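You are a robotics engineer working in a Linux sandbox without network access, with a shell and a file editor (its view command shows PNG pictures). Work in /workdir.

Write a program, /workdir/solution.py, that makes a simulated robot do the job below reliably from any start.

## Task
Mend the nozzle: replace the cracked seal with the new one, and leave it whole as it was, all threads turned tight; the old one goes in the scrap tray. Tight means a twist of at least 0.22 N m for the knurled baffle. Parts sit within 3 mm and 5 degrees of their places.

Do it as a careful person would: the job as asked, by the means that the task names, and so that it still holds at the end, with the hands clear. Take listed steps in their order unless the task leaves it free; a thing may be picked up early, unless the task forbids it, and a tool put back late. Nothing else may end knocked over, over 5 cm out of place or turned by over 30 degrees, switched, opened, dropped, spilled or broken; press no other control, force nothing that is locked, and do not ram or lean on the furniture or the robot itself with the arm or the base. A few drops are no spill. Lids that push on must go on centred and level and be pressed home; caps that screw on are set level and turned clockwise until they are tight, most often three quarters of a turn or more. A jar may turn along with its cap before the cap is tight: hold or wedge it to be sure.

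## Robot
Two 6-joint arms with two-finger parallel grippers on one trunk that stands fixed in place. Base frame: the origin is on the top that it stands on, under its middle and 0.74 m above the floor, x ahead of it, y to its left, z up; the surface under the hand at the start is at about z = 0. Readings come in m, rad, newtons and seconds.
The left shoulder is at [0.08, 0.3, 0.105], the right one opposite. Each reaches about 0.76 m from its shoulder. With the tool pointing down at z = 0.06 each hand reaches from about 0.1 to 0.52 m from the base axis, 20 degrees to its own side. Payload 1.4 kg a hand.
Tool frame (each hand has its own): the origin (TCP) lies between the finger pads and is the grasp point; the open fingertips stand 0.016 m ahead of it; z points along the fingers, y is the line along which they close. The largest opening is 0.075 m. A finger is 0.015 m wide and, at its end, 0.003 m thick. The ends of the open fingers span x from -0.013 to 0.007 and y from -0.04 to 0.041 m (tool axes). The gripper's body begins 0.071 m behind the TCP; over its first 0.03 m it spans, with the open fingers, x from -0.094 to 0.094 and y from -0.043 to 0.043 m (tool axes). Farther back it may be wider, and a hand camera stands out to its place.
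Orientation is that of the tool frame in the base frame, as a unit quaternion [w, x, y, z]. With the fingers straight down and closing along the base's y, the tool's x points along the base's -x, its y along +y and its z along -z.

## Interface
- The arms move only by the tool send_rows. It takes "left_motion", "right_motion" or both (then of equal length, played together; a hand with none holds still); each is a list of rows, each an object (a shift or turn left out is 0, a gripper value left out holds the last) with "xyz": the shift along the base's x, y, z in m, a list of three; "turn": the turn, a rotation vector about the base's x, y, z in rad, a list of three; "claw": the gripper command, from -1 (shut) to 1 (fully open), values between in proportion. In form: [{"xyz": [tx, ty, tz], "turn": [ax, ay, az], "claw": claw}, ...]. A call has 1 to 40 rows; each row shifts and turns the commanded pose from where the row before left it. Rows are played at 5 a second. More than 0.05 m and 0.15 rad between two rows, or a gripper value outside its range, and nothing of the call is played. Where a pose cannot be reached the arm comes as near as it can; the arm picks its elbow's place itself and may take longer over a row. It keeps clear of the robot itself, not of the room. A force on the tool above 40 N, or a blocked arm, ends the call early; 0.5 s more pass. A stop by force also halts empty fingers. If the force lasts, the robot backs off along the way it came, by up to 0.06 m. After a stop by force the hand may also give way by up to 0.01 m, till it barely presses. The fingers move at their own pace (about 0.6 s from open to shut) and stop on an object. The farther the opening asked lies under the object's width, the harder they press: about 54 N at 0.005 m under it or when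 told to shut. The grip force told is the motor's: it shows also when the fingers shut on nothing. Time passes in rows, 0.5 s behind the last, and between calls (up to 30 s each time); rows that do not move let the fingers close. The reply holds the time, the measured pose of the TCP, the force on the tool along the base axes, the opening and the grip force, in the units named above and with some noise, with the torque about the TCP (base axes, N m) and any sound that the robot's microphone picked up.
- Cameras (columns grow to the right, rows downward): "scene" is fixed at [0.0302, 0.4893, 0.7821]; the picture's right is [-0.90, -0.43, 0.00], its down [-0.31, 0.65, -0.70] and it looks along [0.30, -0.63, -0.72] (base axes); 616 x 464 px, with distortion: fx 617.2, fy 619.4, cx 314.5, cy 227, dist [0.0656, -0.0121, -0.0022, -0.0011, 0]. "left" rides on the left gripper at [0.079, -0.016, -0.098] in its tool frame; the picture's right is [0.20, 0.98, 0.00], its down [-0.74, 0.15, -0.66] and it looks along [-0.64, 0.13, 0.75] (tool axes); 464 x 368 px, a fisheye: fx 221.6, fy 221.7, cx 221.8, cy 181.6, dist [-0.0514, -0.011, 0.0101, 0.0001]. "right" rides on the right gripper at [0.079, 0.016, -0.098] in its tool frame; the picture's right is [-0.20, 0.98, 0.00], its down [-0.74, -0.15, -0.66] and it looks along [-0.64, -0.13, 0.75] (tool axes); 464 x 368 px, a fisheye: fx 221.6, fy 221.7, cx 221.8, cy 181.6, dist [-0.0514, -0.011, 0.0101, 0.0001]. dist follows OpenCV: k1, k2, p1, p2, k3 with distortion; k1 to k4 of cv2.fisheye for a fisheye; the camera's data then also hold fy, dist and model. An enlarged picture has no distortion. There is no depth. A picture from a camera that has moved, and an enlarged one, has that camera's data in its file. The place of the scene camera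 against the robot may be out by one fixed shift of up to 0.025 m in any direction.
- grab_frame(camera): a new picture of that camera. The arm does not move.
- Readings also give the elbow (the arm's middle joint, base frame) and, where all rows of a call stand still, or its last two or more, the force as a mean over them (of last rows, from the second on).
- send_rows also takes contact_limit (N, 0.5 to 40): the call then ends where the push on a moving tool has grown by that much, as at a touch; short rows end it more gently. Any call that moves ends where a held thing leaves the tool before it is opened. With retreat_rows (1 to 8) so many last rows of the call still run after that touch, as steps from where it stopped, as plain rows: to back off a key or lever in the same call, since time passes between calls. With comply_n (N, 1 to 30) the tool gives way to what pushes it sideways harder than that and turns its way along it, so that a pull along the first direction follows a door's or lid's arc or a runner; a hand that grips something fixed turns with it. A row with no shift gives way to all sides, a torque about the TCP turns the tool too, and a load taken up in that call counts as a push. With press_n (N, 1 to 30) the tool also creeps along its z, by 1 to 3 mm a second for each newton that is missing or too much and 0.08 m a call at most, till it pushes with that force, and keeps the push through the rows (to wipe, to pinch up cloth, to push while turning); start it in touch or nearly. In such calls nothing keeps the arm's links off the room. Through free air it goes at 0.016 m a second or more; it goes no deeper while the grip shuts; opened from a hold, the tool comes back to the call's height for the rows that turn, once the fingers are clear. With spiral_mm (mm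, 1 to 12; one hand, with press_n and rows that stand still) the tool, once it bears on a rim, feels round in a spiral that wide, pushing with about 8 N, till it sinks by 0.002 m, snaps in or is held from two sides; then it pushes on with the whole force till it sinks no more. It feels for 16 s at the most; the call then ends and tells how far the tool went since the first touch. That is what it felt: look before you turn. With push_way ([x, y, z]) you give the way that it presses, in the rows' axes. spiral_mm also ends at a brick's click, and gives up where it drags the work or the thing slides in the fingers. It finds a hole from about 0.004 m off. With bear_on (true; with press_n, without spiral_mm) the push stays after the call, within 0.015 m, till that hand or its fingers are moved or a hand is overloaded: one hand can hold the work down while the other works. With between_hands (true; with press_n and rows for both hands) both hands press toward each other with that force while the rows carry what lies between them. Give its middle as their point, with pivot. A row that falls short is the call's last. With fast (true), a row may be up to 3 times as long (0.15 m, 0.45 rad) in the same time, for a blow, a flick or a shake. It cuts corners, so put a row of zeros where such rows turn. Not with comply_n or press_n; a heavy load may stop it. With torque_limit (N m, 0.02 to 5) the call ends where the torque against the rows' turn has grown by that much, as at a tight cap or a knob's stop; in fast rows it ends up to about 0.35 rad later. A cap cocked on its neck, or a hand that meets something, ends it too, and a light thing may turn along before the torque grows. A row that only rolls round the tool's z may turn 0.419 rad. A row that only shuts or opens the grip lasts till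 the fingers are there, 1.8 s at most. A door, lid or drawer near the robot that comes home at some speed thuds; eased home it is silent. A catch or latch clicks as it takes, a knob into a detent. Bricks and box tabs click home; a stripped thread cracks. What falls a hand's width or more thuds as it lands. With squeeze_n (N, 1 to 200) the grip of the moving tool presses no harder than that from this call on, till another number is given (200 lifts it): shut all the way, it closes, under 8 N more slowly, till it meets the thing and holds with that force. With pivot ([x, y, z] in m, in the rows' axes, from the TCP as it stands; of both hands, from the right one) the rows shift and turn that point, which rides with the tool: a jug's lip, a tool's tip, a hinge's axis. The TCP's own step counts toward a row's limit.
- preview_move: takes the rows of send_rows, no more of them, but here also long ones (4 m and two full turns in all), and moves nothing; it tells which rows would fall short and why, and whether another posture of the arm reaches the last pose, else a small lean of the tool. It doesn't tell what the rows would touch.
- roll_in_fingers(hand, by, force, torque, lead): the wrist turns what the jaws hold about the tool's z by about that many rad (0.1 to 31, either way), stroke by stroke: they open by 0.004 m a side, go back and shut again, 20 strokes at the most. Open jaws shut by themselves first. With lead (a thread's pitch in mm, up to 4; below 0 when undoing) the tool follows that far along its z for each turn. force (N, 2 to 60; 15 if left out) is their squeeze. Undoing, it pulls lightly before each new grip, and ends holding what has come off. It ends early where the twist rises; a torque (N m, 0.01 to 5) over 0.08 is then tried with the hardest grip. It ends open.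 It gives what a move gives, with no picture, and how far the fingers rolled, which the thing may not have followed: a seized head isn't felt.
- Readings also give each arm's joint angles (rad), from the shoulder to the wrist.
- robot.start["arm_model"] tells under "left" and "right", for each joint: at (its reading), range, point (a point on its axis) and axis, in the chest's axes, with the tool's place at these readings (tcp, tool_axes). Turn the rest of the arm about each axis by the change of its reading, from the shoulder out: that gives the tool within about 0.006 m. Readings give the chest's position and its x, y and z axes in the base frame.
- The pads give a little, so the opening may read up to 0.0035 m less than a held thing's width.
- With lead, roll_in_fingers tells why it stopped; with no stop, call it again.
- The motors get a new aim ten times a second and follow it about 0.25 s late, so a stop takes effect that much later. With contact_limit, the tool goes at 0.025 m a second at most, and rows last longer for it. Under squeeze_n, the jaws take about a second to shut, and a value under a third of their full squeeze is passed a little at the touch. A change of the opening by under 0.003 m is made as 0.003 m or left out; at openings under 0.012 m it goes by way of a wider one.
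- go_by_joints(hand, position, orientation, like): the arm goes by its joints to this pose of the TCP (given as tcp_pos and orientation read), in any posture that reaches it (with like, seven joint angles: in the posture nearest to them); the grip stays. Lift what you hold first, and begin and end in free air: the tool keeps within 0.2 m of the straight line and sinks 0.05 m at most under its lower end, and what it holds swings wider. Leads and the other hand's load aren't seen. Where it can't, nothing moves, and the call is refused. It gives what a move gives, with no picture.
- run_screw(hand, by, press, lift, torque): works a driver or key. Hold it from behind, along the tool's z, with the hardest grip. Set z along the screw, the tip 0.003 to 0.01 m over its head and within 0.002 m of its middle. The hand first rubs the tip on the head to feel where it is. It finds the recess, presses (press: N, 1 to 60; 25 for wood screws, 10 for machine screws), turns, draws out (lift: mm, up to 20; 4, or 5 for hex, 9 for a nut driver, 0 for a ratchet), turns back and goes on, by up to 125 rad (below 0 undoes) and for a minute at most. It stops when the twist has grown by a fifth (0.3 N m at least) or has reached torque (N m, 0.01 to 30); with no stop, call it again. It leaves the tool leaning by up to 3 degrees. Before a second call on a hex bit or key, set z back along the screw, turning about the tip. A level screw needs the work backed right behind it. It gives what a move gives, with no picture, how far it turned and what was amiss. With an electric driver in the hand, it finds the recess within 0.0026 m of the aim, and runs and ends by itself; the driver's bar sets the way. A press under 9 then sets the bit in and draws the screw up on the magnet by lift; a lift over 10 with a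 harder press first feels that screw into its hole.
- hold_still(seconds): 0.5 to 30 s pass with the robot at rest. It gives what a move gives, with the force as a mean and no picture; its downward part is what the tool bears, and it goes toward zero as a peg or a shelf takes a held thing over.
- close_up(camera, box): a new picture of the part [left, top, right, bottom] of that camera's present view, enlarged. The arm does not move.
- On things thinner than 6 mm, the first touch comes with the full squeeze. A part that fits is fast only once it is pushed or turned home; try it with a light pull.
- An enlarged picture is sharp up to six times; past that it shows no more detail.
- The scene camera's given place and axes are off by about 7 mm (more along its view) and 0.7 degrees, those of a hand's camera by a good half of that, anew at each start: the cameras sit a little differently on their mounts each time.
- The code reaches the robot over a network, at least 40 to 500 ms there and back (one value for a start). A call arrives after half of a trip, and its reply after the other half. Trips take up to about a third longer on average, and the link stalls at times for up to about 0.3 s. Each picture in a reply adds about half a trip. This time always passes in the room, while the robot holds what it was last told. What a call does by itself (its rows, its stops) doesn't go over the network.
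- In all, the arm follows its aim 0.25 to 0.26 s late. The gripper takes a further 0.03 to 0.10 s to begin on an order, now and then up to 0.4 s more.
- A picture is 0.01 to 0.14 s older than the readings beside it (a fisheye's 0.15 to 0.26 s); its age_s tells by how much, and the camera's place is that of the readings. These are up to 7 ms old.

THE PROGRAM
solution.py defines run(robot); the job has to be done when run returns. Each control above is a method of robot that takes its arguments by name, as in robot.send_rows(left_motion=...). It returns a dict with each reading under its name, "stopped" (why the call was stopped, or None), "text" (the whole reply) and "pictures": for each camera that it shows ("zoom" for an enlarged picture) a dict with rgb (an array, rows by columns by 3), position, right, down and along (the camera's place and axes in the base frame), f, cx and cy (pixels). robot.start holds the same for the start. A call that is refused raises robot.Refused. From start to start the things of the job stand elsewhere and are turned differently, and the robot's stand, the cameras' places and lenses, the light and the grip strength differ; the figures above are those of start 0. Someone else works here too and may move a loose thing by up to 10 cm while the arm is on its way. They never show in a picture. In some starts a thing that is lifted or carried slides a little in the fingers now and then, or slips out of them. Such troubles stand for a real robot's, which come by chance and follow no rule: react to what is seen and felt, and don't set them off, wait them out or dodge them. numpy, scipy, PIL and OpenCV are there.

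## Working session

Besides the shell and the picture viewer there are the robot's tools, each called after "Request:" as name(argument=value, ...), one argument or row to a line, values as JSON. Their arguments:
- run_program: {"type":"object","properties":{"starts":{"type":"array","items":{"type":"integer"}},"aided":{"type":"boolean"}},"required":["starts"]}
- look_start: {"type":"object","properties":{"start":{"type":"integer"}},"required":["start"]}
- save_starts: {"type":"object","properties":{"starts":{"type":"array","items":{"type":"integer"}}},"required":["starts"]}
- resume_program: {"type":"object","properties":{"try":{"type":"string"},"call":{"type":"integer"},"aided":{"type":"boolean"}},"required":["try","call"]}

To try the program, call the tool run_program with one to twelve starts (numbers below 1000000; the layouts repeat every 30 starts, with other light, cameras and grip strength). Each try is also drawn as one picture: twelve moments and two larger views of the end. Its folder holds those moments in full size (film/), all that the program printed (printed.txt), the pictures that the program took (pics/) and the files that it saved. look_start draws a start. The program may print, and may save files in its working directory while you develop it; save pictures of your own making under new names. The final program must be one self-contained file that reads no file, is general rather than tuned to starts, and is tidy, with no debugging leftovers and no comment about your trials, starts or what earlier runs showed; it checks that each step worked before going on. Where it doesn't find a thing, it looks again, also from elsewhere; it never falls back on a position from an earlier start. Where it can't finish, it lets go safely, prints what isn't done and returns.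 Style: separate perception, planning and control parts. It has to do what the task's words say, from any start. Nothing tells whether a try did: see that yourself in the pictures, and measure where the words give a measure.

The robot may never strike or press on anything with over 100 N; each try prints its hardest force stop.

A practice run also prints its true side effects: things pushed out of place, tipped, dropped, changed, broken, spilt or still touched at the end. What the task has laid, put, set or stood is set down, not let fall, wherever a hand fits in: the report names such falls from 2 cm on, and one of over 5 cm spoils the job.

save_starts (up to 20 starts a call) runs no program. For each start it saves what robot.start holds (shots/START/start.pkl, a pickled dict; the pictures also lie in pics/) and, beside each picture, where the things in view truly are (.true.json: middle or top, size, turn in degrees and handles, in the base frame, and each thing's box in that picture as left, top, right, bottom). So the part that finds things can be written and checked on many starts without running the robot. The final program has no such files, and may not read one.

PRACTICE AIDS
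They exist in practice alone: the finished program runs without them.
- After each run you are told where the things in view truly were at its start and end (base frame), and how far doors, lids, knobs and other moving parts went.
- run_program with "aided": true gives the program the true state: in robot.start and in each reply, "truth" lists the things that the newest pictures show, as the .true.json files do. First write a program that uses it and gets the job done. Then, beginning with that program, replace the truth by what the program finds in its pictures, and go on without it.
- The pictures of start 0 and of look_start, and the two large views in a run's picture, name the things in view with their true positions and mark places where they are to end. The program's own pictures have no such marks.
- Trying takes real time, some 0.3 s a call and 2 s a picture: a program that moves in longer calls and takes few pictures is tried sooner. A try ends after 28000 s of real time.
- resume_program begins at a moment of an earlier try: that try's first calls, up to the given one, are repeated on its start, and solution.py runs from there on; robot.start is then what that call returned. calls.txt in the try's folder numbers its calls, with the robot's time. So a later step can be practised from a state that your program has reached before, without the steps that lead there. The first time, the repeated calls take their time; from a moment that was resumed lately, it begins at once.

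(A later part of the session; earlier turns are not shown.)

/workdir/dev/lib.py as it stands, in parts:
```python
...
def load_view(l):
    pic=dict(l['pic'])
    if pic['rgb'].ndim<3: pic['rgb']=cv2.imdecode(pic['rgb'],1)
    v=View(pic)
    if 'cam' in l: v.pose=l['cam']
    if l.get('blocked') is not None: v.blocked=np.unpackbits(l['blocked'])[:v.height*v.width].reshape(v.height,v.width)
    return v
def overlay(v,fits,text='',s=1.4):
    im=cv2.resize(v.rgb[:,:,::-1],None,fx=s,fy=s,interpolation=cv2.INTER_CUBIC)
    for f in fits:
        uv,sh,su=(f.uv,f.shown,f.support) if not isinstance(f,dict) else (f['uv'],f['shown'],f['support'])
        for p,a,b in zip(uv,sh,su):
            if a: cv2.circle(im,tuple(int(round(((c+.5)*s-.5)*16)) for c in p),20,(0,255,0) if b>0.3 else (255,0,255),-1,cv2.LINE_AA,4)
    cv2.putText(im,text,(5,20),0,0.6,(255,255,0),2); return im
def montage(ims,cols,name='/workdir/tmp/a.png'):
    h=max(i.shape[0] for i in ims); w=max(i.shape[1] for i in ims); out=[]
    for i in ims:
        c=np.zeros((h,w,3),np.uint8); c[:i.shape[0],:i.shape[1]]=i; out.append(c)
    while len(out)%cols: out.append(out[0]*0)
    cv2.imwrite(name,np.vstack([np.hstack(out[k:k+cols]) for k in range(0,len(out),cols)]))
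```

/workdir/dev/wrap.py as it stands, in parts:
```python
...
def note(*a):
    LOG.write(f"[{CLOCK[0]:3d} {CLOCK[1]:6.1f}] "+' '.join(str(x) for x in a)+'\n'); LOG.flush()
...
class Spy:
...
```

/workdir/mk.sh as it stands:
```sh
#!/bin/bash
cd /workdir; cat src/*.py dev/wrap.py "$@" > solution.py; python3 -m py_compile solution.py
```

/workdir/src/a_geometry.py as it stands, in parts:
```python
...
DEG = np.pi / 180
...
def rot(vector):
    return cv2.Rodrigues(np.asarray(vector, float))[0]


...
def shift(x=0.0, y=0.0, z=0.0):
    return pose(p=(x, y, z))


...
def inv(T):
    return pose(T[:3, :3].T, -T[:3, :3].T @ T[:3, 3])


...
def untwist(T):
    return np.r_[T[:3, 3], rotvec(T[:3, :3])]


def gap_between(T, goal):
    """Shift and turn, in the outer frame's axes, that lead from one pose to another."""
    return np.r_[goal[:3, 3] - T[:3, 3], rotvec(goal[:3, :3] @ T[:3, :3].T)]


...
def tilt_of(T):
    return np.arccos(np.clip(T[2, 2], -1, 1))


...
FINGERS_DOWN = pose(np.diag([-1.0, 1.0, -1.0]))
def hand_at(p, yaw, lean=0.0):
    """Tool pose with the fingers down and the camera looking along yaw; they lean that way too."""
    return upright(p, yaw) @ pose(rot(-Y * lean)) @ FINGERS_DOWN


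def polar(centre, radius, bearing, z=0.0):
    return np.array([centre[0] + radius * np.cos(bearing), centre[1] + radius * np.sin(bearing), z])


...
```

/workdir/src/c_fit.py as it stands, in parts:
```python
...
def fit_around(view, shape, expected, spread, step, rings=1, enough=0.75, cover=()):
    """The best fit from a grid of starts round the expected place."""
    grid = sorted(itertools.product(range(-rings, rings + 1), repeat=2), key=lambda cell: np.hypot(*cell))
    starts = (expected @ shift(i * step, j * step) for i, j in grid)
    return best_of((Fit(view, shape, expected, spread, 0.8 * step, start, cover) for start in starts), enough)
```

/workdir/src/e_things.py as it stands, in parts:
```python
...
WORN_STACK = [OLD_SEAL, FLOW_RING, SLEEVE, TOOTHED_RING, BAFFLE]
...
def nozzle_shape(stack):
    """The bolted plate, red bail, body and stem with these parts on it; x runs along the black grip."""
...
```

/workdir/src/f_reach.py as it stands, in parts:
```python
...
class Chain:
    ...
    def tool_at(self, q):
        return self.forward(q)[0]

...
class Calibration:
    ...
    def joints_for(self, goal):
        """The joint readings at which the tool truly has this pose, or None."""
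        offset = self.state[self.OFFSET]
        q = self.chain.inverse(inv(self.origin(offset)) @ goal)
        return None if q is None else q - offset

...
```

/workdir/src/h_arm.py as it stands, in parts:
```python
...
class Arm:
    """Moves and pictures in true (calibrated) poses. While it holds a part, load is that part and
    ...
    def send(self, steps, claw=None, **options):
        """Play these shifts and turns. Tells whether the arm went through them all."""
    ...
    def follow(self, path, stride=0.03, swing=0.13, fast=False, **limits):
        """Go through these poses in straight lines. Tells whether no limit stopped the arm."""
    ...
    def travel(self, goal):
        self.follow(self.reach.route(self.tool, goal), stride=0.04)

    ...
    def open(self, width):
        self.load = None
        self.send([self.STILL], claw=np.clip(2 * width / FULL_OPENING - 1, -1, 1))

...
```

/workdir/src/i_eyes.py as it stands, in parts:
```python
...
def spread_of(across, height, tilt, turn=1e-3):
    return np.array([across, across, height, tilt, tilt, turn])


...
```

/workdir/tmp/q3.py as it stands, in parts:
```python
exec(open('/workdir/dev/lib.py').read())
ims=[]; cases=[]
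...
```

Request:
run_program(
  starts=[0,3,10,28,8,17],
  aided=true,
)

```text
start 0: the program ran to its end; ended at 901 s after 451 calls; force stops 0; side effects: none; picture: runs/014_start0/film.png
truly, at the start (base frame, m): new seal middle [0.266, 0.113, 0.006], turned -42.0 degrees; flow ring middle [0.28, -0.065, 0.054], turned -90.0 degrees; pattern sleeve middle [0.28, -0.065, 0.078], turned -90.0 degrees; toothed ring middle [0.28, -0.065, 0.1], turned -90.0 degrees; knurled baffle middle [0.28, -0.065, 0.114], turned -90.0 degrees; cracked seal middle [0.28, -0.065, 0.042], turned -90.0 degrees; scrap tray top [0.285, -0.305, 0.004], turned -90.0 degrees; scrap tray middle [0.285, -0.305, 0.015], turned -90.0 degrees; leaflet middle [0.526, -0.042, 0.133], turned -109.0 degrees
truly, at the end (base frame, m): new seal middle [0.266, 0.113, 0.006], turned -42.0 degrees; flow ring middle [0.084, -0.111, 0.008], turned -83.0 degrees; pattern sleeve middle [0.168, -0.17, 0.016], turned -86.0 degrees; toothed ring middle [0.168, 0.022, 0.006], turned -65.0 degrees; knurled baffle middle [0.167, -0.063, 0.008], turned -106.0 degrees; cracked seal middle [0.285, -0.308, 0.01], turned -135.0 degrees; scrap tray top [0.285, -0.305, 0.004], turned -90.0 degrees; scrap tray middle [0.285, -0.305, 0.015], turned -90.0 degrees; leaflet middle [0.526, -0.042, 0.133], turned -109.0 degrees
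Trying to take off the toothed ring: the nozzle cannot be made out.
Trying to put the cracked seal in the scrap tray: the cracked seal is not where it was set down.
Trying to put the cracked seal in the scrap tray: the cracked seal was not found.
Trying to put the cracked seal in the scrap tray: the cracked seal was not found.
Trying to put the cracked seal in the scrap tray: the cracked seal was not found.
Trying to put the cracked seal in the scrap tray: the cracked seal was not found.
Trying to put the cracked seal in the scrap tray: the cracked seal was not found.
Trying to put the cracked seal in the scrap tray: the cracked seal was not found.
on.py", line 1256, in scrap
    self.eyes.visit(TRAY)
    ~~~~~~~~~~~~~~~^^^^^^
  File "solution.py", line 1471, in g
    try: return f(self,*a,**k)
                ~^^^^^^^^^^^^^
  File "solution.py", line 1187, in visit
    if self.see(thing, self.bench.places[thing]):
       ~~~~~~~~^^^^^^^^^^^^^^^^^^^^^^^^^^^^^^^^^
  File "solution.py", line 1157, in see
    view = self.arm.look(self.outline_of(thing, guess, margin + 0.005))
  File "solution.py", line 1465, in g
    r=f(self,*a,**k); after(self,r,*a,**k); return r
  File "solution.py", line 1023, in look
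    picture = self.robot.close_up(camera=self.side, box=box)["pictures"]["zoom"]
              ~~~~~~~~~~~~~~~~~~~^^^^^^^^^^^^^^^^^^^^^^^^^^^
  File "solution.py", line 1455, in g
    if CLOCK[1]>LIMIT[0]: raise RuntimeError('dev time limit')
                          ^^^^^^^^^^^^^^^^^^^^^^^^^^^^^^^^^^^^
RuntimeError: dev time limit

calls 451 pics 168 sim 901 cpu 120

start 3: the program ran to its end; ended at 305 s after 171 calls; force stops 0; side effects: none; picture: runs/014_start3/film.png
truly, at the start (base frame, m): new seal middle [0.161, 0.118, 0.006], turned 2.0 degrees; flow ring middle [0.315, -0.131, 0.054], turned -45.0 degrees; pattern sleeve middle [0.315, -0.131, 0.078], turned -45.0 degrees; toothed ring middle [0.315, -0.131, 0.1], turned -45.0 degrees; knurled baffle middle [0.315, -0.131, 0.114], turned -45.0 degrees; cracked seal middle [0.315, -0.131, 0.042], turned -45.0 degrees; scrap tray top [0.488, -0.297, 0.004], turned -45.0 degrees; scrap tray middle [0.488, -0.297, 0.015], turned -45.0 degrees; leaflet middle [0.476, -0.007, 0.133], turned -43.0 degrees
truly, at the end (base frame, m): new seal middle [0.161, 0.118, 0.006], turned 2.0 degrees; flow ring middle [0.315, -0.131, 0.055], turned -45.0 degrees; pattern sleeve middle [0.17, -0.157, 0.016], turned -25.0 degrees; toothed ring middle [0.219, -0.037, 0.006], turned -19.0 degrees; knurled baffle middle [0.277, -0.25, 0.008], turned -99.0 degrees; cracked seal middle [0.315, -0.131, 0.042], turned -45.0 degrees; scrap tray top [0.488, -0.297, 0.004], turned -45.0 degrees; leaflet middle [0.476, -0.007, 0.133], turned -43.0 degrees; scrap tray middle [0.488, -0.297, 0.015], turned -45.0 degrees
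Trying to take off the flow ring: the flow ring is not on the stem.
Trying to take off the flow ring: the flow ring is not on the stem.
Trying to take off the flow ring: the flow ring is not on the stem.
Trying to take off the flow ring: the flow ring is not on the stem.
Trying to take off the flow ring: the flow ring is not on the stem.
Trying to take off the flow ring: the flow ring is not on the stem.
Trying to take off the flow ring: the flow ring is not on the stem.
Trying to take off the flow ring: the flow ring is not on the stem.
Stopped: no way was found to take off the flow ring. Not done: take off the flow ring; put the cracked seal in the scrap tray; put on the new seal; put on the flow ring; put on the pattern sleeve; put on the toothed ring; put on the knurled baffle; turn the baffle tight.
calls 171 pics 37 sim 305 cpu 23

start 10: the program ran to its end; ended at 61 s after 30 calls; force stops 0; side effects: none; picture: runs/014_start10/film.png
truly, at the start (base frame, m): new seal middle [0.325, 0.156, 0.006], turned -56.0 degrees; flow ring middle [0.28, -0.065, 0.054], turned -90.0 degrees; pattern sleeve middle [0.28, -0.065, 0.078], turned -90.0 degrees; toothed ring middle [0.28, -0.065, 0.1], turned -90.0 degrees; knurled baffle middle [0.28, -0.065, 0.114], turned -90.0 degrees; cracked seal middle [0.28, -0.065, 0.042], turned -90.0 degrees; scrap tray top [0.285, -0.305, 0.004], turned -90.0 degrees; scrap tray middle [0.285, -0.305, 0.015], turned -90.0 degrees; leaflet middle [0.534, -0.071, 0.133], turned -97.0 degrees
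truly, at the end (base frame, m): new seal middle [0.305, 0.08, 0.006], turned -56.0 degrees; flow ring middle [0.28, -0.065, 0.054], turned -90.0 degrees; pattern sleeve middle [0.28, -0.065, 0.078], turned -90.0 degrees; toothed ring middle [0.28, -0.065, 0.1], turned -90.0 degrees; knurled baffle middle [0.28, -0.065, 0.114], turned -90.0 degrees; scrap tray top [0.285, -0.305, 0.004], turned -90.0 degrees; leaflet middle [0.534, -0.071, 0.133], turned -97.0 degrees
Trying to bring the new seal within easy reach: the new seal is no longer where it was.
Traceback (most recent call last):
  File "solution.py", line 1502, in run
    try: _run(Spy(robot)); after_job(JOB[0])
         ~~~~^^^^^^^^^^^^
  File "solution.py", line 1429, in run
    job.run()
    ~~~~~~~^^
  File "solution.py", line 1227, in run
    step(part) if part else step()
    ~~~~^^^^^^
  File "solution.py", line 1247, in bring_near
    if self.arm.load or tilt_of(self.planner.grasp(part) @ FINGERS_DOWN) > 4 * DEG:
                                ~~~~~~~~~~~~~~~~~~^^^^^^
  File "solution.py", line 865, in grasp
    place = self.bench.places[part]
            ~~~~~~~~~~~~~~~~~^^^^^^
KeyError: <<run_path>.Part object at 0x7f4dcd7902d0>

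calls 30 pics 14 sim 61 cpu 12

start 28: the program ran to its end; ended at 280 s after 168 calls; force stops 0; side effects: none; picture: runs/014_start28/film.png
truly, at the start (base frame, m): new seal middle [0.148, -0.171, 0.006], turned 47.0 degrees; flow ring middle [0.23, -0.115, 0.054], turned -90.0 degrees; pattern sleeve middle [0.23, -0.115, 0.078], turned -90.0 degrees; toothed ring middle [0.23, -0.115, 0.1], turned -90.0 degrees; knurled baffle middle [0.23, -0.115, 0.114], turned -90.0 degrees; cracked seal middle [0.23, -0.115, 0.042], turned -90.0 degrees; scrap tray top [0.235, -0.355, 0.004], turned -90.0 degrees; leaflet middle [0.437, -0.238, 0.133], turned -81.0 degrees; scrap tray middle [0.235, -0.355, 0.015], turned -90.0 degrees
truly, at the end (base frame, m): new seal middle [0.148, -0.171, 0.006], turned 47.0 degrees; flow ring middle [0.23, -0.115, 0.055], turned -90.0 degrees; pattern sleeve middle [0.12, 0.047, 0.016], turned -55.0 degrees; toothed ring middle [0.215, 0.021, 0.006], turned -70.0 degrees; knurled baffle middle [0.119, -0.089, 0.008], turned -95.0 degrees; cracked seal middle [0.23, -0.115, 0.042], turned -90.0 degrees; scrap tray top [0.235, -0.355, 0.004], turned -90.0 degrees; leaflet middle [0.437, -0.238, 0.133], turned -81.0 degrees; scrap tray middle [0.235, -0.355, 0.015], turned -90.0 degrees
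Trying to take off the flow ring: the flow ring is not on the stem.
Trying to take off the flow ring: the flow ring is not on the stem.
Trying to take off the flow ring: the flow ring is not on the stem.
Trying to take off the flow ring: the flow ring is not on the stem.
Trying to take off the flow ring: the flow ring is not on the stem.
Trying to take off the flow ring: the flow ring is not on the stem.
Trying to take off the flow ring: the flow ring is not on the stem.
Trying to take off the flow ring: the flow ring is not on the stem.
Stopped: no way was found to take off the flow ring. Not done: take off the flow ring; put the cracked seal in the scrap tray; put on the new seal; put on the flow ring; put on the pattern sleeve; put on the toothed ring; put on the knurled baffle; turn the baffle tight.
calls 168 pics 32 sim 280 cpu 19

start 8: the program ran to its end; ended at 902 s after 465 calls; force stops 0; side effects: none; picture: runs/014_start8/film.png
truly, at the start (base frame, m): new seal middle [0.31, -0.124, 0.006], turned -119.0 degrees; flow ring middle [0.23, -0.065, 0.054], turned -90.0 degrees; pattern sleeve middle [0.23, -0.065, 0.078], turned -90.0 degrees; toothed ring middle [0.23, -0.065, 0.1], turned -90.0 degrees; knurled baffle middle [0.23, -0.065, 0.114], turned -90.0 degrees; cracked seal middle [0.23, -0.065, 0.042], turned -90.0 degrees; scrap tray top [0.235, -0.305, 0.004], turned -90.0 degrees; scrap tray middle [0.235, -0.305, 0.015], turned -90.0 degrees; leaflet middle [0.514, -0.054, 0.133], turned -108.0 degrees
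truly, at the end (base frame, m): new seal middle [0.119, -0.065, 0.006], turned -62.0 degrees; flow ring middle [0.107, -0.136, 0.008], turned -70.0 degrees; pattern sleeve middle [0.311, -0.181, 0.016], turned -88.0 degrees; toothed ring middle [0.345, -0.062, 0.006], turned -73.0 degrees; knurled baffle middle [0.131, 0.033, 0.008], turned -100.0 degrees; cracked seal middle [0.233, -0.307, 0.01], turned -144.0 degrees; scrap tray top [0.235, -0.305, 0.004], turned -90.0 degrees; scrap tray middle [0.235, -0.305, 0.015], turned -90.0 degrees; leaflet middle [0.514, -0.054, 0.133], turned -108.0 degrees
Trying to put the cracked seal in the scrap tray: the cracked seal is not where it was set down.
Trying to put the cracked seal in the scrap tray: the cracked seal was not found.
Trying to put the cracked seal in the scrap tray: the cracked seal was not found.
Trying to put the cracked seal in the scrap tray: the cracked seal was not found.
Trying to put the cracked seal in the scrap tray: the cracked seal was not found.
Trying to put the cracked seal in the scrap tray: the cracked seal was not found.
Trying to put the cracked seal in the scrap tray: the cracked seal was not found.
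89, in visit
    self.find(thing, [self.arm.look()])
    ~~~~~~~~~^^^^^^^^^^^^^^^^^^^^^^^^^^
  File "solution.py", line 1471, in g
    try: return f(self,*a,**k)
                ~^^^^^^^^^^^^^
  File "solution.py", line 1172, in find
    for view in itertools.chain(views, self.lookouts()):
                ~~~~~~~~~~~~~~~^^^^^^^^^^^^^^^^^^^^^^^^
  File "solution.py", line 1057, in lookouts
    yield self.arm.look()
          ~~~~~~~~~~~~~^^
  File "solution.py", line 1465, in g
    r=f(self,*a,**k); after(self,r,*a,**k); return r
  File "solution.py", line 1016, in look
    picture = self.robot.grab_frame(camera=self.side)["pictures"][self.side]
              ~~~~~~~~~~~~~~~~~~~~~^^^^^^^^^^^^^^^^^^
  File "solution.py", line 1455, in g
    if CLOCK[1]>LIMIT[0]: raise RuntimeError('dev time limit')
                          ^^^^^^^^^^^^^^^^^^^^^^^^^^^^^^^^^^^^
RuntimeError: dev time limit

calls 465 pics 173 sim 902 cpu 103

start 17: the program ran to its end; ended at 904 s after 337 calls; force stops 0; side effects: none; picture: runs/014_start17/film.png
truly, at the start (base frame, m): new seal middle [0.154, 0.039, 0.006], turned -137.0 degrees; flow ring middle [0.315, -0.131, 0.054], turned -45.0 degrees; pattern sleeve middle [0.315, -0.131, 0.078], turned -45.0 degrees; toothed ring middle [0.315, -0.131, 0.1], turned -45.0 degrees; knurled baffle middle [0.315, -0.131, 0.114], turned -45.0 degrees; cracked seal middle [0.315, -0.131, 0.042], turned -45.0 degrees; scrap tray top [0.488, -0.297, 0.004], turned -45.0 degrees; scrap tray middle [0.488, -0.297, 0.015], turned -45.0 degrees; leaflet middle [0.496, 0.034, 0.133], turned -46.0 degrees
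truly, at the end (base frame, m): new seal middle [0.154, 0.039, 0.006], turned -137.0 degrees; flow ring middle [0.315, -0.131, 0.054], turned -45.0 degrees; pattern sleeve middle [0.315, -0.131, 0.078], turned -45.0 degrees; toothed ring middle [0.307, -0.126, 0.106], turned -46.0 degrees; knurled baffle middle [0.265, -0.239, 0.008], turned -96.0 degrees; cracked seal middle [0.315, -0.131, 0.041], turned -45.0 degrees; scrap tray top [0.488, -0.297, 0.004], turned -45.0 degrees; scrap tray middle [0.488, -0.297, 0.015], turned -45.0 degrees; leaflet middle [0.496, 0.034, 0.133], turned -46.0 degrees
Trying to take off the toothed ring: the toothed ring is not between the fingers.
Trying to take off the toothed ring: the toothed ring was not found.
Trying to take off the toothed ring: the toothed ring was not found.
n.py", line 1189, in visit
    self.find(thing, [self.arm.look()])
    ~~~~~~~~~^^^^^^^^^^^^^^^^^^^^^^^^^^
  File "solution.py", line 1471, in g
    try: return f(self,*a,**k)
                ~^^^^^^^^^^^^^
  File "solution.py", line 1179, in find
    if self.see(thing, guess, 0.02):
       ~~~~~~~~^^^^^^^^^^^^^^^^^^^^
  File "solution.py", line 1157, in see
    view = self.arm.look(self.outline_of(thing, guess, margin + 0.005))
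  File "solution.py", line 1465, in g
    r=f(self,*a,**k); after(self,r,*a,**k); return r
  File "solution.py", line 1023, in look
    picture = self.robot.close_up(camera=self.side, box=box)["pictures"]["zoom"]
              ~~~~~~~~~~~~~~~~~~~^^^^^^^^^^^^^^^^^^^^^^^^^^^
  File "solution.py", line 1455, in g
    if CLOCK[1]>LIMIT[0]: raise RuntimeError('dev time limit')
                          ^^^^^^^^^^^^^^^^^^^^^^^^^^^^^^^^^^^^
RuntimeError: dev time limit

calls 337 pics 132 sim 904 cpu 147
```

```bash
cd /workdir; sed -n '12,400p' runs/014_start0/dev.txt | cut -c1-175 | awk '/set_down cracked/{c++} {print} c&&/recover/{exit}'
```

```text
[ 23   50.1]    dq [-0.01  0.35  0.47  4.43 -0.33  0.05] nozzle [282.1 -64.9  -0.5] tilt[0. 0.] yaw -90 true[280. -65.  47.] yaw -90.0 tilt 0 leaflet [439.6 -15.4  -0.5] tilt[
[ 23   50.1] == put_aside knurled baffle
[ 23   50.1] == take_off knurled baffle
[ 26   54.5]    fit #12 nozzle 0.77 [281.3 -65.   -0. ] tilt[-0. -0.] yaw -90 
[ 26   54.5]    fit #12 knurled baffle 0.84 [281.2 -65.  106. ] tilt[0.2 0. ] yaw -90 true[280. -65. 106.] yaw -90.0 tilt 0
[ 28   56.1]    fit #13 nozzle 0.75 [281.4 -63.   -0. ] tilt[-0.1 -0.2] yaw -90 
[ 29   58.4] short -1.9 p[281.5 -63.  122.1] tilt[-0.1 -0.2] yaw 47.3 f[2.6 2.2 0.4] tq[-0.02  0.05  0.08] gap 55.1 gf 0.1
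[ 29   58.4] == unscrew knurled baffle
[ 32   64.0] grip       p[281.5 -62.6 124.1] tilt[0.5 0.1] yaw -62.3 f[0.5 1.5 0.2] tq[-0.06  0.16  0.1 ] gap 36.4 gf 26.2
[ 33   71.0] stroke     p[  1.   -0.9 126.2] tilt[-0.  -0.3] yaw 153.7 f[2.2 0.3 0. ] tq[ 0.42 -0.11 -0.05] gap 36.4 gf 26.3
[ 40   82.0] grip       p[280.7 -62.  124.7] tilt[-0.1  0.3] yaw -61.9 f[-1.5 -0.1  1.1] tq[-0.01 -0.11 -0.07] gap 36.4 gf 27.2
[ 41   88.9] stroke     p[  1.5  -1.3 126.1] tilt[0.9 0.5] yaw 154.9 f[1.6 0.5 1.7] tq[ 0.22 -0.08 -0.08] gap 36.4 gf 26.3
[ 48  100.0] grip       p[280.9 -62.3 126. ] tilt[0.1 0.2] yaw -61.9 f[-1.2 -1.7 -0.2] tq[ 0.04  0.09 -0.07] gap 35.7 gf 26.7
[ 49  107.0] stroke     p[  0.7  -0.8 127.4] tilt[ 0.9 -0.1] yaw 154.4 f[1.5 1.9 4.3] tq[ 0.44 -0.14 -0.12] gap 35.7 gf 27.1
[ 55  116.9] grip       p[282.5 -63.5 126.4] tilt[0.4 0.2] yaw -62.3 f[-4.4 -2.2 -0.2] tq[ 0.08 -0.3  -0.04] gap 36.0 gf 26.6
[ 56  123.8] stroke     p[ -0.1  -0.3 128.1] tilt[ 0.7 -0.4] yaw 154.3 f[1.7 1.7 5.3] tq[ 0.16 -0.1  -0.09] gap 35.7 gf 30.2
[ 63  134.9] grip       p[281.7 -63.3 126.5] tilt[0.2 0.4] yaw -62.3 f[2.7 2.9 1.4] tq[-0.06  0.02 -0.05] gap 36.4 gf 27.1
[ 64  141.8] stroke     p[  1.1  -1.3 128.3] tilt[0.6 0.3] yaw 155.0 f[0.8 1.4 0.3] tq[ 0.26 -0.19 -0.13] gap 36.4 gf 26.1
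[ 71  152.8] grip       p[281.6 -62.7 127.5] tilt[0.1 0.7] yaw -61.9 f[1.5 1.6 0.1] tq[-0.2   0.25  0.02] gap 36.4 gf 25.7
[ 72  159.7] stroke     p[  1.   -0.7 129.5] tilt[ 0.5 -0.9] yaw 154.6 f[-0.6 -1.7 -2.1] tq[ 0.45 -0.22 -0.04] gap 36.7 gf 26.2
[ 73  160.9]    stop send_rows {'fast': False, 'contact_limit': 10} stopped in row 3 (right hand): the force on the tool changed by as much as was asked; the  z 0.136 f [0.1, 
[ 73  160.9] pull       p[  1.2  -0.7 129.6] tilt[ 0.5 -1.2] yaw 154.9 f[ 0.1 -2.9  0.5] tq[ 0.26 -0.14  0.01] gap 36.7 gf 26.3 stopped in row 3 (right hand): the force on the
[ 81  173.0] grip       p[280.7 -62.  128.8] tilt[-0.2  0.1] yaw -62.1 f[ 0.7  1.3 -0.1] tq[ 0.1  -0.07  0.01] gap 36.4 gf 26.3
[ 82  179.9] stroke     p[  1.3  -1.1 130.4] tilt[0.9 0.4] yaw 154.6 f[2.2 3.8 6.1] tq[ 0.05  0.1  -0.09] gap 36.0 gf 32.3
[ 83  181.4] pull       p[  1.   -0.7 135. ] tilt[0.9 0.4] yaw 155.1 f[-2.9 -4.7 -4.2] tq[ 0.04 -0.02 -0.08] gap 36.0 gf 32.1
[ 85  182.6]    fit #14 knurled baffle 0.86 [281.6 -64.9 126.6] tilt[-0.5  0.5] yaw 156 true[278. -65. 125.] yaw -17.0 tilt 0
[ 85  182.6]    held [  0.4   0.2 -18.1] tilt[ 0.4 -0.8] yaw 0
[ 85  182.6] == set_down knurled baffle
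[ 88  192.1] short 3.0  p[166.2 -62.2  19.6] tilt[ 0.8 -0. ] yaw 65.9 f[ 1.1  2.1 12.5] tq[-0.14  0.19  0.  ] gap 36.0 gf 31.4
[ 91  195.7]    fit #15 knurled baffle 0.75 [165.9 -62.    2.5] tilt[ 0.1 -0.2] yaw 66 true[167. -63.   0.] yaw -106.0 tilt 0
[ 91  195.7] == put_aside toothed ring
[ 91  195.7] == take_off toothed ring
[ 94  199.6]    fit #16 nozzle 0.78 [281.5 -63.4   0.2] tilt[ 0.  -0.3] yaw -90 
[ 94  199.6]    fit #16 toothed ring 0.75 [282.1 -63.4  91.7] tilt[ 0.2 -0.1] yaw -90 true[280. -65.  94.] yaw -90.0 tilt 0
[ 96  201.2]    fit #17 nozzle 0.38 [280.3 -61.3   0.4] tilt[ 0.2 -0.5] yaw -90 
[ 96  201.2] !! take_off the nozzle cannot be made out
[ 96  201.2] !! put_aside the nozzle cannot be made out
[ 96  201.2] == recover toothed ring
[ 98  204.5] == put_aside toothed ring
[ 98  204.5] == take_off toothed ring
[101  206.8]    fit #18 nozzle 0.77 [281.7 -64.6  -0.2] tilt[ 0.1 -0.2] yaw -90 
[101  206.8]    fit #18 toothed ring 0.84 [281.8 -64.9  93.7] tilt[ 0.2 -0. ] yaw -90 true[280. -65.  94.] yaw -90.0 tilt 0
[103  208.3]    fit #19 nozzle 0.78 [281.5 -64.    0.5] tilt[-0.  -0.3] yaw -90 
[104  210.1] short 0.8  p[281.5 -64.8 113.3] tilt[-0.1  0.4] yaw 46.6 f[4.1 4.7 1.4] tq[-0.07 -0.04 -0.03] gap 66.3 gf 0.2
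[108  216.0] grip       p[281.7 -64.7 112.1] tilt[0.  0.4] yaw 46.8 f[-0.6 -2.3 -0.6] tq[0.   0.02 0.02] gap 46.6 gf 16.2
[110  218.1]    fit #20 toothed ring 0.86 [282.7 -62.4 127.6] tilt[-0.4 -0.8] yaw 47 true[282. -63. 127.] yaw -90.0 tilt 1
[110  218.1]    held [ -0.1   0.  -17.7] tilt[ 0.4 -0. ] yaw 0
[110  218.1] == set_down toothed ring
[113  226.4] short 3.4  p[168.3  24.   19.7] tilt[-0.1  0.3] yaw 71.2 f[-0.8 -1.4  7.7] tq[-0.04  0.02  0.  ] gap 46.2 gf 15.9
[116  230.0]    fit #21 toothed ring 0.80 [167.   24.4   2.9] tilt[ 0.1 -0.4] yaw 71 true[168.  22.   0.] yaw -65.0 tilt 0
[116  230.0] == put_aside pattern sleeve
[116  230.0] == take_off pattern sleeve
[119  235.8]    fit #22 nozzle 0.79 [281.3 -63.4  -0.5] tilt[ 0.  -0.3] yaw -90 
[119  235.8]    fit #22 pattern sleeve 0.96 [281.3 -63.8  61.1] tilt[0.5 0. ] yaw -90 true[280. -65.  62.] yaw -90.0 tilt 0
[121  237.4]    fit #23 nozzle 0.75 [280.7 -62.7  -0.4] tilt[ 0.  -0.3] yaw -90 
[122  240.2] short -0.9 p[279.8 -63.8  86.7] tilt[-0.3  0.3] yaw 46.9 f[0.9 3.4 1.5] tq[-0.07  0.   -0.01] gap 75.1 gf 0.1
[124  243.9] grip       p[281.2 -60.9  88. ] tilt[0.3 0.7] yaw 46.9 f[-0.4 -2.5 -0.2] tq[-0.02 -0.01  0.01] gap 54.7 gf 16.3
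[126  246.8]    fit #24 pattern sleeve 0.72 [280.  -62.2 124.3] tilt[-0.4 -0.7] yaw 47 true[279. -64. 124.] yaw -89.0 tilt 1
[126  246.8]    held [ -2.7  -0.  -26.3] tilt[0.5 0.1] yaw 0
[126  246.8] == set_down pattern sleeve
[129  254.6] short 1.0  p[ 169.6 -167.    25.9] tilt[0.2 0.4] yaw 50.6 f[-1.  -2.1  4.8] tq[ 0.03 -0.05 -0.03] gap 54.7 gf 16.0
[132  258.1]    fit #25 pattern sleeve 0.97 [ 168.  -169.5   -0. ] tilt[0.2 0.1] yaw 51 true[ 168. -170.    0.] yaw -86.0 tilt 0
[132  258.1] == put_aside flow ring
[132  258.1] == take_off flow ring
[135  262.5]    fit #26 nozzle 0.69 [282.1 -64.6  -0.2] tilt[-0.  -0.2] yaw -90 
[135  262.5]    fit #26 flow ring 0.60 [282.3 -64.6  46.4] tilt[ 0.  -0.2] yaw -90 true[280. -65.  47.] yaw -90.0 tilt 0
[137  265.0]    fit #27 nozzle 0.68 [281.5 -64.2  -0.5] tilt[ 0.  -0.1] yaw -90 
[138  267.0] short 0.5  p[281.8 -63.5  65. ] tilt[-0.1  0.2] yaw 46.8 f[0.9 1.4 0.6] tq[0.01 0.06 0.01] gap 69.0 gf 0.0
[143  273.8] grip       p[280.8 -63.3  64.6] tilt[0.3 0.6] yaw 46.9 f[1.4 1.4 0.5] tq[0.02 0.01 0.01] gap 50.0 gf 15.9
[145  277.1]    fit #28 flow ring 0.92 [283.3 -61.8 127.6] tilt[-0.6 -0.9] yaw 47 true[283. -63. 127.] yaw -89.0 tilt 1
[145  277.1]    held [ -0.1   0.  -16.7] tilt[0.3 0.1] yaw -0
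[145  277.1] == set_down flow ring
[148  285.6]    stop send_rows {'fast': False, 'contact_limit': 12} stopped in row 9 (right hand): the force on the tool changed by as much as was asked; the  z 0.0201 f [0.5,
[149  286.7] short 2.9  p[  83.3 -108.8   18.1] tilt[-0.2 -0. ] yaw 52.6 f[ 1.1  4.7 12. ] tq[-0.26  0.01 -0.03] gap 50.0 gf 16.5
[152  290.2]    fit #29 flow ring 0.66 [  83.5 -108.7    2.1] tilt[ 0.1 -0.3] yaw 53 true[  84. -111.    0.] yaw -83.0 tilt 0
[152  290.2] == scrap cracked seal
[152  290.2] == visit scrap tray
[154  296.4]    fit #30 scrap tray 0.71 [ 283.4 -307.6   -2.2] tilt[-0.2  0.1] yaw 90 true[ 285. -305.    0.] yaw -90.0 tilt 0
[154  296.4] == take_off cracked seal
[157  302.0]    fit #31 nozzle 0.76 [281.7 -64.1  -0.1] tilt[-0.  -0.1] yaw -90 
[157  302.0]    fit #31 cracked seal 0.78 [281.7 -64.3  37.3] tilt[-0.  -0.3] yaw -90 true[280. -65.  36.] yaw -90.0 tilt 0
[159  304.4]    fit #32 nozzle 0.83 [281.6 -65.1  -0.6] tilt[-0.1  0. ] yaw -90 
[160  306.3] short 1.3  p[281.8 -63.8  56.1] tilt[-0.  -0.1] yaw 46.8 f[ 0.5 -0.9  2.6] tq[-0.02  0.08  0.04] gap 62.9 gf 0.1
[162  310.2] grip       p[281.2 -64.5  54.5] tilt[-0.1  0.7] yaw 46.5 f[2.6 3.6 7.3] tq[-0.14  0.16 -0.03] gap 43.2 gf 12.3
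[164  313.5]    fit #33 cracked seal 0.91 [281.7 -64.9 122.8] tilt[-0.7 -0.2] yaw 47 true[281. -66. 123.] yaw -89.0 tilt 0
[164  313.5]    held [ -0.5  -0.  -18.3] tilt[0.2 0.3] yaw 0
[164  313.5] == set_down cracked seal
[167  321.8] short 2.5  p[ 283.9 -308.6   21.1] tilt[0.4 0.2] yaw -0.1 f[1.3 1.6 5.2] tq[-0.08  0.15 -0.04] gap 43.2 gf 12.4
[170  325.3]    fit #34 cracked seal 0.37 [ 283.6 -308.3    2.2] tilt[0.1 0.2] yaw -0 true[ 285. -308.    4.] yaw -135.0 tilt 0
[170  325.3] !! set_down the cracked seal is not where it was set down
[170  325.3] !! scrap the cracked seal is not where it was set down
[170  325.3] == recover cracked seal
```

```bash
cd /workdir; grep -A12 -m1 "take_off flow" runs/014_start3/dev.txt | cut -c1-160;  grep -A4 -m1 "take_off flow" runs/014_start28/dev.txt | cut -c1-160; grep -A24 -m1 "take_off toothed" runs/014_start17/dev.txt | cut -c1-200; tail -9 runs/014_start10/dev.txt | cut -c1-160
```

```text
[133  267.0] == take_off flow ring
[136  271.1]    fit #29 nozzle 0.77 [ 313.1 -131.7   -0.3] tilt[0.1 0.1] yaw -45 
[136  271.1]    fit #29 flow ring 0.40 [ 313.5 -131.6   55.5] tilt[-0.1 -0. ] yaw -45 true[ 315. -131.   47.] yaw -45.0 tilt 0
[136  271.1] !! take_off the flow ring is not on the stem
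[136  271.1] !! put_aside the flow ring is not on the stem
[136  271.1] == recover flow ring
[138  273.6] == put_aside flow ring
[138  273.6] == take_off flow ring
[141  275.8]    fit #30 nozzle 0.78 [ 312.5 -131.7   -1.6] tilt[0.3 0.2] yaw -45 
[141  275.8]    fit #30 flow ring 0.41 [ 313.  -131.6   44.8] tilt[0.3 0.1] yaw -45 true[ 315. -131.   47.] yaw -45.0 tilt 0
[141  275.8] !! take_off the flow ring is not on the stem
[141  275.8] !! put_aside the flow ring is not on the stem
[141  275.8] == recover flow ring
[130  240.8] == take_off flow ring
[133  246.5]    fit #24 nozzle 0.68 [ 231.3 -112.2    0.5] tilt[-0.1 -0.2] yaw -91 
[133  246.5]    fit #24 flow ring 0.43 [ 231.5 -112.1   54.9] tilt[-0.  -0.2] yaw -91 true[ 230. -115.   47.] yaw -90.0 tilt 0
[133  246.5] !! take_off the flow ring is not on the stem
[133  246.5] !! put_aside the flow ring is not on the stem
[ 91  196.2] == take_off toothed ring
[ 94  200.5]    fit #17 nozzle 0.80 [ 313.8 -130.2   -0.5] tilt[0.  0.1] yaw -45 
[ 94  200.5]    fit #17 toothed ring 0.69 [ 313.6 -130.1   94.2] tilt[-0.1 -0. ] yaw -45 true[ 315. -131.   94.] yaw -45.0 tilt 0
[ 96  202.0]    fit #18 nozzle 0.78 [ 314.3 -128.7   -1.5] tilt[-0. -0.] yaw -45 
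[ 97  203.8] short 0.9  p[ 315.  -129.2  112.1] tilt[-0.1 -0.2] yaw 34.0 f[ 1.3 -0.1  1.5] tq[-0.02  0.01 -0.04] gap 66.1 gf 0.1
[102  210.3] grip       p[ 316.3 -127.3  112.1] tilt[0.2 0.2] yaw 34.1 f[-3.1 -1.5 -0.2] tq[-0.03 -0.05  0.01] gap 46.6 gf 15.7
[104  212.3]    fit #19 toothed ring 0.79 [ 312.7 -128.8  126. ] tilt[ 0.2 -0. ] yaw 34 true[ 315. -130.  126.] yaw -45.0 tilt 0
[104  212.3]    held [ -4.    0.2 -18. ] tilt[ 0.6 -0.1] yaw -0
[104  212.3] == set_down toothed ring
[105  214.5]    stop send_rows {'fast': False} stopped in row 5 (right hand): the held thing left the tool; the commanded pose is now the z 0.1624 f [2.6, 1.0, 0.6] gap 0.0286
[105  214.5] !! set_down the toothed ring is not between the fingers
[105  214.5] !! put_aside the toothed ring is not between the fingers
[105  214.5] == recover toothed ring
[107  216.7] == put_aside toothed ring
[107  216.7] == pick_up toothed ring
[108  217.5] == visit toothed ring
[109  217.5] == find toothed ring
[111  223.4]    fit #21 toothed ring 0.14 [ 549.5 -309.3    0.1] tilt[-0.1  0. ] yaw -2 true[ 307. -126.   91.] yaw -46.0 tilt 19
[113  232.0]    fit #22 toothed ring 0.43 [151.8  42.9  -0.5] tilt[-0.4 -0.8] yaw 72 true[ 307. -126.   91.] yaw -46.0 tilt 19
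[115  237.6]    fit #23 toothed ring 0.06 [419.8 -55.    0.1] tilt[ 0. -0.] yaw 32 true[ 307. -126.   91.] yaw -46.0 tilt 19
[119  247.4]    fit #25 toothed ring 0.06 [ 641.1 -653.8   -0. ] tilt[-0.  -0.1] yaw -30 true[ 307. -126.   91.] yaw -46.0 tilt 19
[121  256.1]    fit #26 toothed ring 0.07 [398.2 -30.7   0.1] tilt[0. 0.] yaw 39 true[ 307. -126.   91.] yaw -46.0 tilt 19
[123  260.9]    fit #27 toothed ring 0.10 [ 332.9 -189.7   -0.3] tilt[0.  0.1] yaw 18 true[ 307. -126.   91.] yaw -46.0 tilt 19
[127  269.4]    fit #29 toothed ring 0.09 [424.7 -53.1   0. ] tilt[-0. -0.] yaw 31 true[ 307. -126.   91.] yaw -46.0 tilt 19
[129  277.0]    fit #30 toothed ring 0.16 [-130.7  298.9    0.2] tilt[0.  0.2] yaw 107 true[ 307. -126.   91.] yaw -46.0 tilt 19
[ 23   47.7]    fit #11 new seal 0.85 [330.5 160.5   0.7] tilt[-0.1 -0.4] yaw 59 true[325. 156.   0.] yaw -56.0 tilt 0
[ 23   47.7]    dq [ 0.01  0.21  0.3  -0.53  1.35  2.59] nozzle [282.1 -63.   -0.1] tilt[0. 0.] yaw -90 true[280. -65.  47.] yaw -90.0 tilt 0 leaflet [442.6 -64
[ 23   47.7] == put_aside new seal
[ 23   47.7] == pick_up new seal
[ 26   52.4]    fit #12 new seal 0.83 [330.  160.    1.5] tilt[-0.1 -0.6] yaw 59 true[325. 156.   0.] yaw -56.0 tilt 0
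[ 28   54.5]    fit #13 new seal 0.01 [343.5 146.9   1.2] tilt[-0.1 -0.6] yaw 59 true[305.  80.   0.] yaw -56.0 tilt 0
[ 28   54.5] !! pick_up the new seal is no longer where it was
[ 28   54.5] !! put_aside the new seal is no longer where it was
[ 28   54.5] == recover new seal
```

```bash
cd /workdir; cat > dev/mix.py <<'E'
# usage: mix.py cols run:idx ...
exec(open('/workdir/dev/lib.py').read())
import functools
@functools.cache
def log(r): return pickle.load(open(glob.glob(f'/workdir/runs/{r.replace("_","_start")}/log.pkl')[0],'rb'))
ims=[]
for a in sys.argv[2:]:
    r,ii=a.split(':')
    for i in ii.split(','):
        l=log(r)[int(i)]; v=load_view(l); ims.append(overlay(v,l['fits'],f"{r}:{i} "+' '.join(f"{f['name'][:4]} {f['score']:.2f}" for f in l['fits']),s=1.0))
montage(ims,int(sys.argv[1]))
E
python3 dev/mix.py 4 014_0:17,26,29,34 014_3:29 014_28:24 014_17:19,20
```

```text
(no output)
```

View /workdir/tmp/a.png

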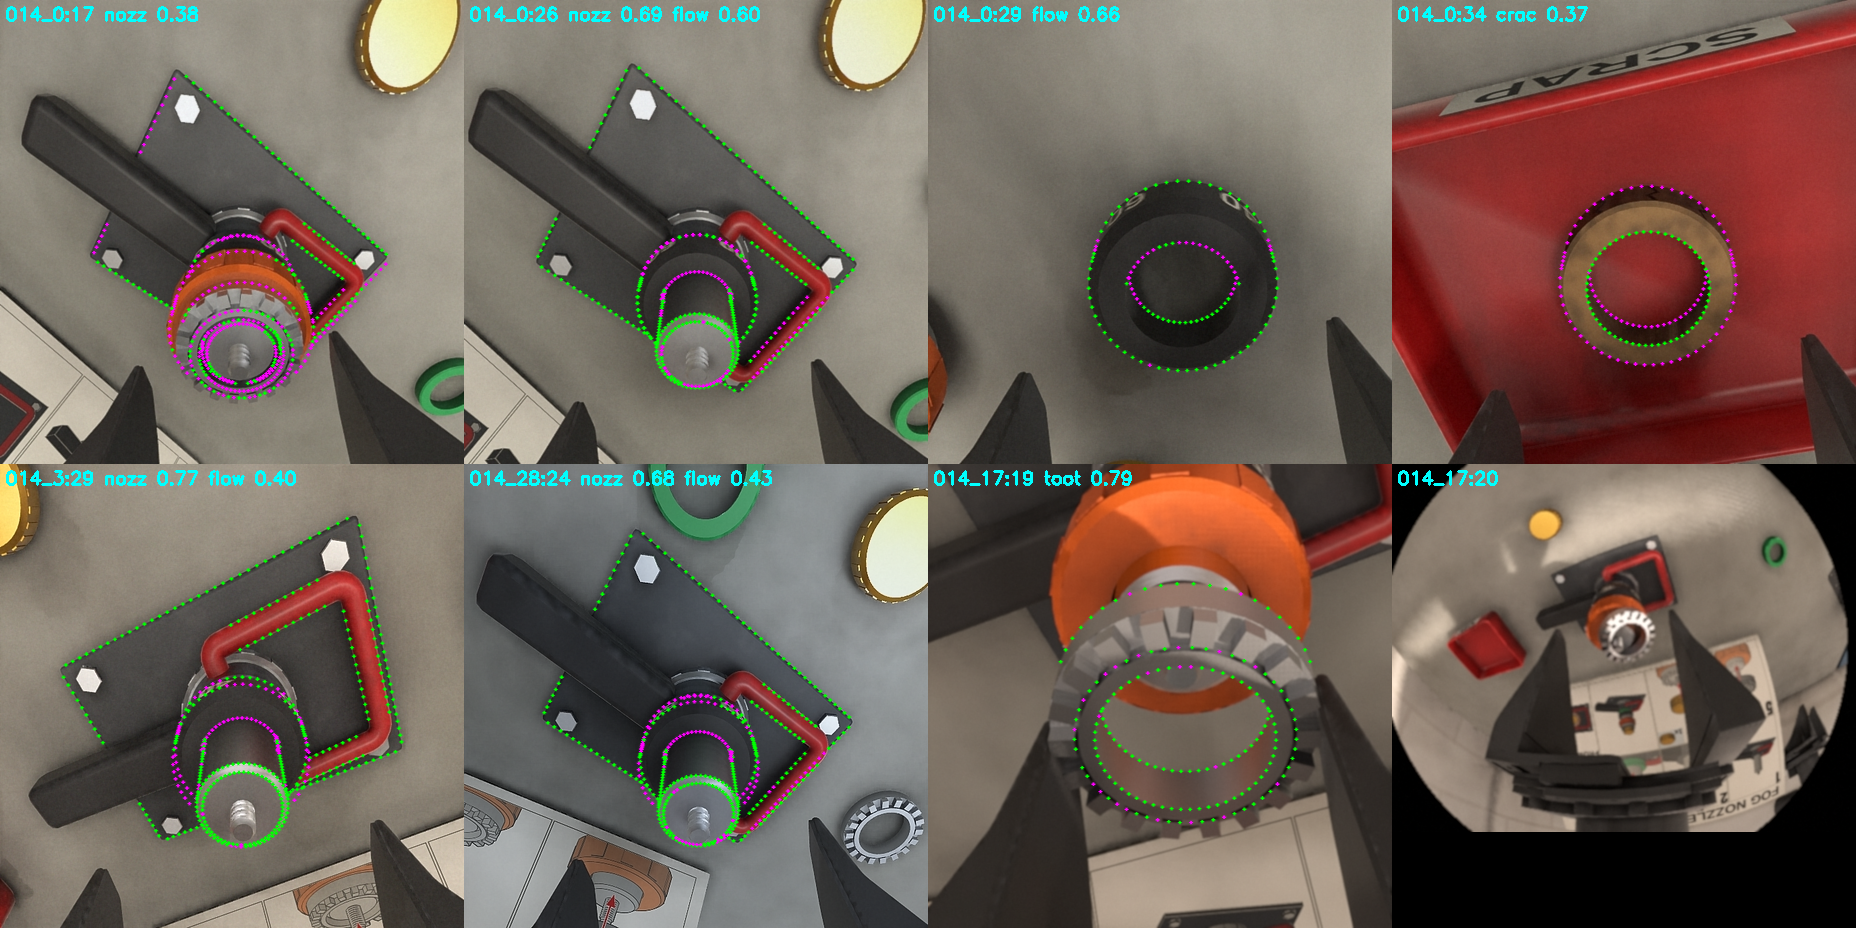

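```bash
cd /workdir; sed -n '97,104p' runs/014_start17/calls.txt | cut -c1-400; cat > tmp/q4.py <<'E'
exec(open('/workdir/dev/lib.py').read())
L=pickle.load(open('runs/014_start0/log.pkl','rb'))
l=L[17]; v=load_view(l); N=L[16]['fits'][0]['place']; sh=nozzle_shape(WORN_STACK[:4])
for sp in (spread_of(.001,.001,.003,.003),spread_of(.003,.003,.01,.01)):
  for st in (.002,.004):
    f=fit_around(v,sh,N,sp,st,rings=2,enough=.9); print(round(f.score,2),untwist(inv(N)@f.place)*np.r_[[1e3]*3,[57]*3])
for i in (16,17,18,19): print(L[i]['tool'][:3,3],L[i]['pic']['age_s'],L[i]['fits'][0]['place'][:3,3]*1e3, tilt_of(L[i]['tool']@FINGERS_DOWN)/DEG)
montage([overlay(v,[f],s=2)],1)
E
python3 tmp/q4.py
```

```text
97 203.8 s send_rows
98 204.8 s send_rows
99 205.8 s send_rows
100 206.8 s send_rows
101 207.8 s send_rows
102 210.3 s send_rows
103 212.3 s send_rows
104 212.4 s close_up
0.78 [-0.511 -1.127 -0.444 -0.021 -0.018  0.183]
0.78 [-0.51  -1.127 -0.446 -0.021 -0.019  0.182]
0.79 [-0.522 -1.131 -0.469 -0.029 -0.016  0.218]
0.78 [-0.522 -1.13  -0.47  -0.029 -0.016  0.217]
[ 0.282 -0.069  0.152] 0.192 [281.474 -63.364   0.201] 0.4084801846594244
[ 0.281 -0.064  0.128] 0.181 [280.281 -61.327   0.394] 0.20139256296230115
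[ 0.282 -0.065  0.148] 0.167 [281.707 -64.623  -0.185] 0.6313345971470397
[ 0.282 -0.066  0.127] 0.195 [281.548 -64.027   0.474] 0.30205107787253277
```

```bash
cd /workdir; cat > dev/t2.py <<'E'
def run(robot):
    a=Arm(Spy(robot),'right'); B=a.chain.base; K=np.r_[[1e3]*3,[57.3]*3]
    G=hand_at(polar(B,.31,.6,.11),.6)
    def res(tag,goal):
        d=gap_between(goal,a.tool); R=rot(-Z*.6); note(tag,(np.r_[R@d[:3],R@d[3:]]*K).round(1),'dq',((a.q-a.calibration.joints_for(goal))/DEG).round(2))
    G=hand_at(polar(B,.2,-.3,.11),-.3)
    for r,still,gain in ((.22,1,1),(.22,4,1),(.22,1,.5),(.3,1,1),(.3,4,1),(.3,1,.5)):
        G=hand_at(polar(B,r,-.6,.11),-.6); note('---',r,still,gain)
        a.travel(shift(z=.03)@G); res('over',shift(z=.03)@G)
        a.follow([G],stride=.005); res('down',G)
        for k in range(5):
            d=gap_between(a.read,a.chain.tool_at(a.calibration.joints_for(G)))
            a.send([d*gain]+[a.STILL]*still); res(f'c{k}',G)
        a.send([a.STILL]*3); res('rest',G); a.send([a.STILL]*6); res('rest',G)
        a.follow([hand_at(polar(B,.2,-.2,.16),-.2)])
E
./mk.sh dev/t2.py
```

```text
(no output)
```

Request:
run_program(
  starts=[10,17],
  aided=true,
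)

```text
start 10: the program ran to its end; ended at 95 s after 60 calls; force stops 0; side effects: none; picture: runs/015_start10/film.png
truly, at the start (base frame, m): new seal middle [0.325, 0.156, 0.006], turned -56.0 degrees; flow ring middle [0.28, -0.065, 0.054], turned -90.0 degrees; pattern sleeve middle [0.28, -0.065, 0.078], turned -90.0 degrees; toothed ring middle [0.28, -0.065, 0.1], turned -90.0 degrees; knurled baffle middle [0.28, -0.065, 0.114], turned -90.0 degrees; cracked seal middle [0.28, -0.065, 0.042], turned -90.0 degrees; scrap tray top [0.285, -0.305, 0.004], turned -90.0 degrees; scrap tray middle [0.285, -0.305, 0.015], turned -90.0 degrees; leaflet middle [0.534, -0.071, 0.133], turned -97.0 degrees
truly, at the end (base frame, m): new seal middle [0.325, 0.156, 0.006], turned -56.0 degrees; flow ring middle [0.28, -0.065, 0.054], turned -90.0 degrees; pattern sleeve middle [0.28, -0.065, 0.078], turned -90.0 degrees; toothed ring middle [0.28, -0.065, 0.1], turned -90.0 degrees; knurled baffle middle [0.28, -0.065, 0.114], turned -90.0 degrees; cracked seal middle [0.28, -0.065, 0.042], turned -90.0 degrees; scrap tray top [0.285, -0.305, 0.004], turned -90.0 degrees; scrap tray middle [0.285, -0.305, 0.015], turned -90.0 degrees; leaflet middle [0.534, -0.071, 0.133], turned -97.0 degrees

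start 17: the program ran to its end; ended at 93 s after 60 calls; force stops 0; side effects: none; picture: runs/015_start17/film.png
truly, at the start (base frame, m): new seal middle [0.154, 0.039, 0.006], turned -137.0 degrees; flow ring middle [0.315, -0.131, 0.054], turned -45.0 degrees; pattern sleeve middle [0.315, -0.131, 0.078], turned -45.0 degrees; toothed ring middle [0.315, -0.131, 0.1], turned -45.0 degrees; knurled baffle middle [0.315, -0.131, 0.114], turned -45.0 degrees; cracked seal middle [0.315, -0.131, 0.042], turned -45.0 degrees; scrap tray top [0.488, -0.297, 0.004], turned -45.0 degrees; scrap tray middle [0.488, -0.297, 0.015], turned -45.0 degrees; leaflet middle [0.496, 0.034, 0.133], turned -46.0 degrees
truly, at the end (base frame, m): new seal middle [0.154, 0.039, 0.006], turned -137.0 degrees; flow ring middle [0.315, -0.131, 0.054], turned -45.0 degrees; pattern sleeve middle [0.315, -0.131, 0.078], turned -45.0 degrees; toothed ring middle [0.315, -0.131, 0.1], turned -45.0 degrees; knurled baffle middle [0.315, -0.131, 0.114], turned -45.0 degrees; cracked seal middle [0.315, -0.131, 0.042], turned -45.0 degrees; scrap tray top [0.488, -0.297, 0.004], turned -45.0 degrees; scrap tray middle [0.488, -0.297, 0.015], turned -45.0 degrees; leaflet middle [0.496, 0.034, 0.133], turned -46.0 degrees
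```

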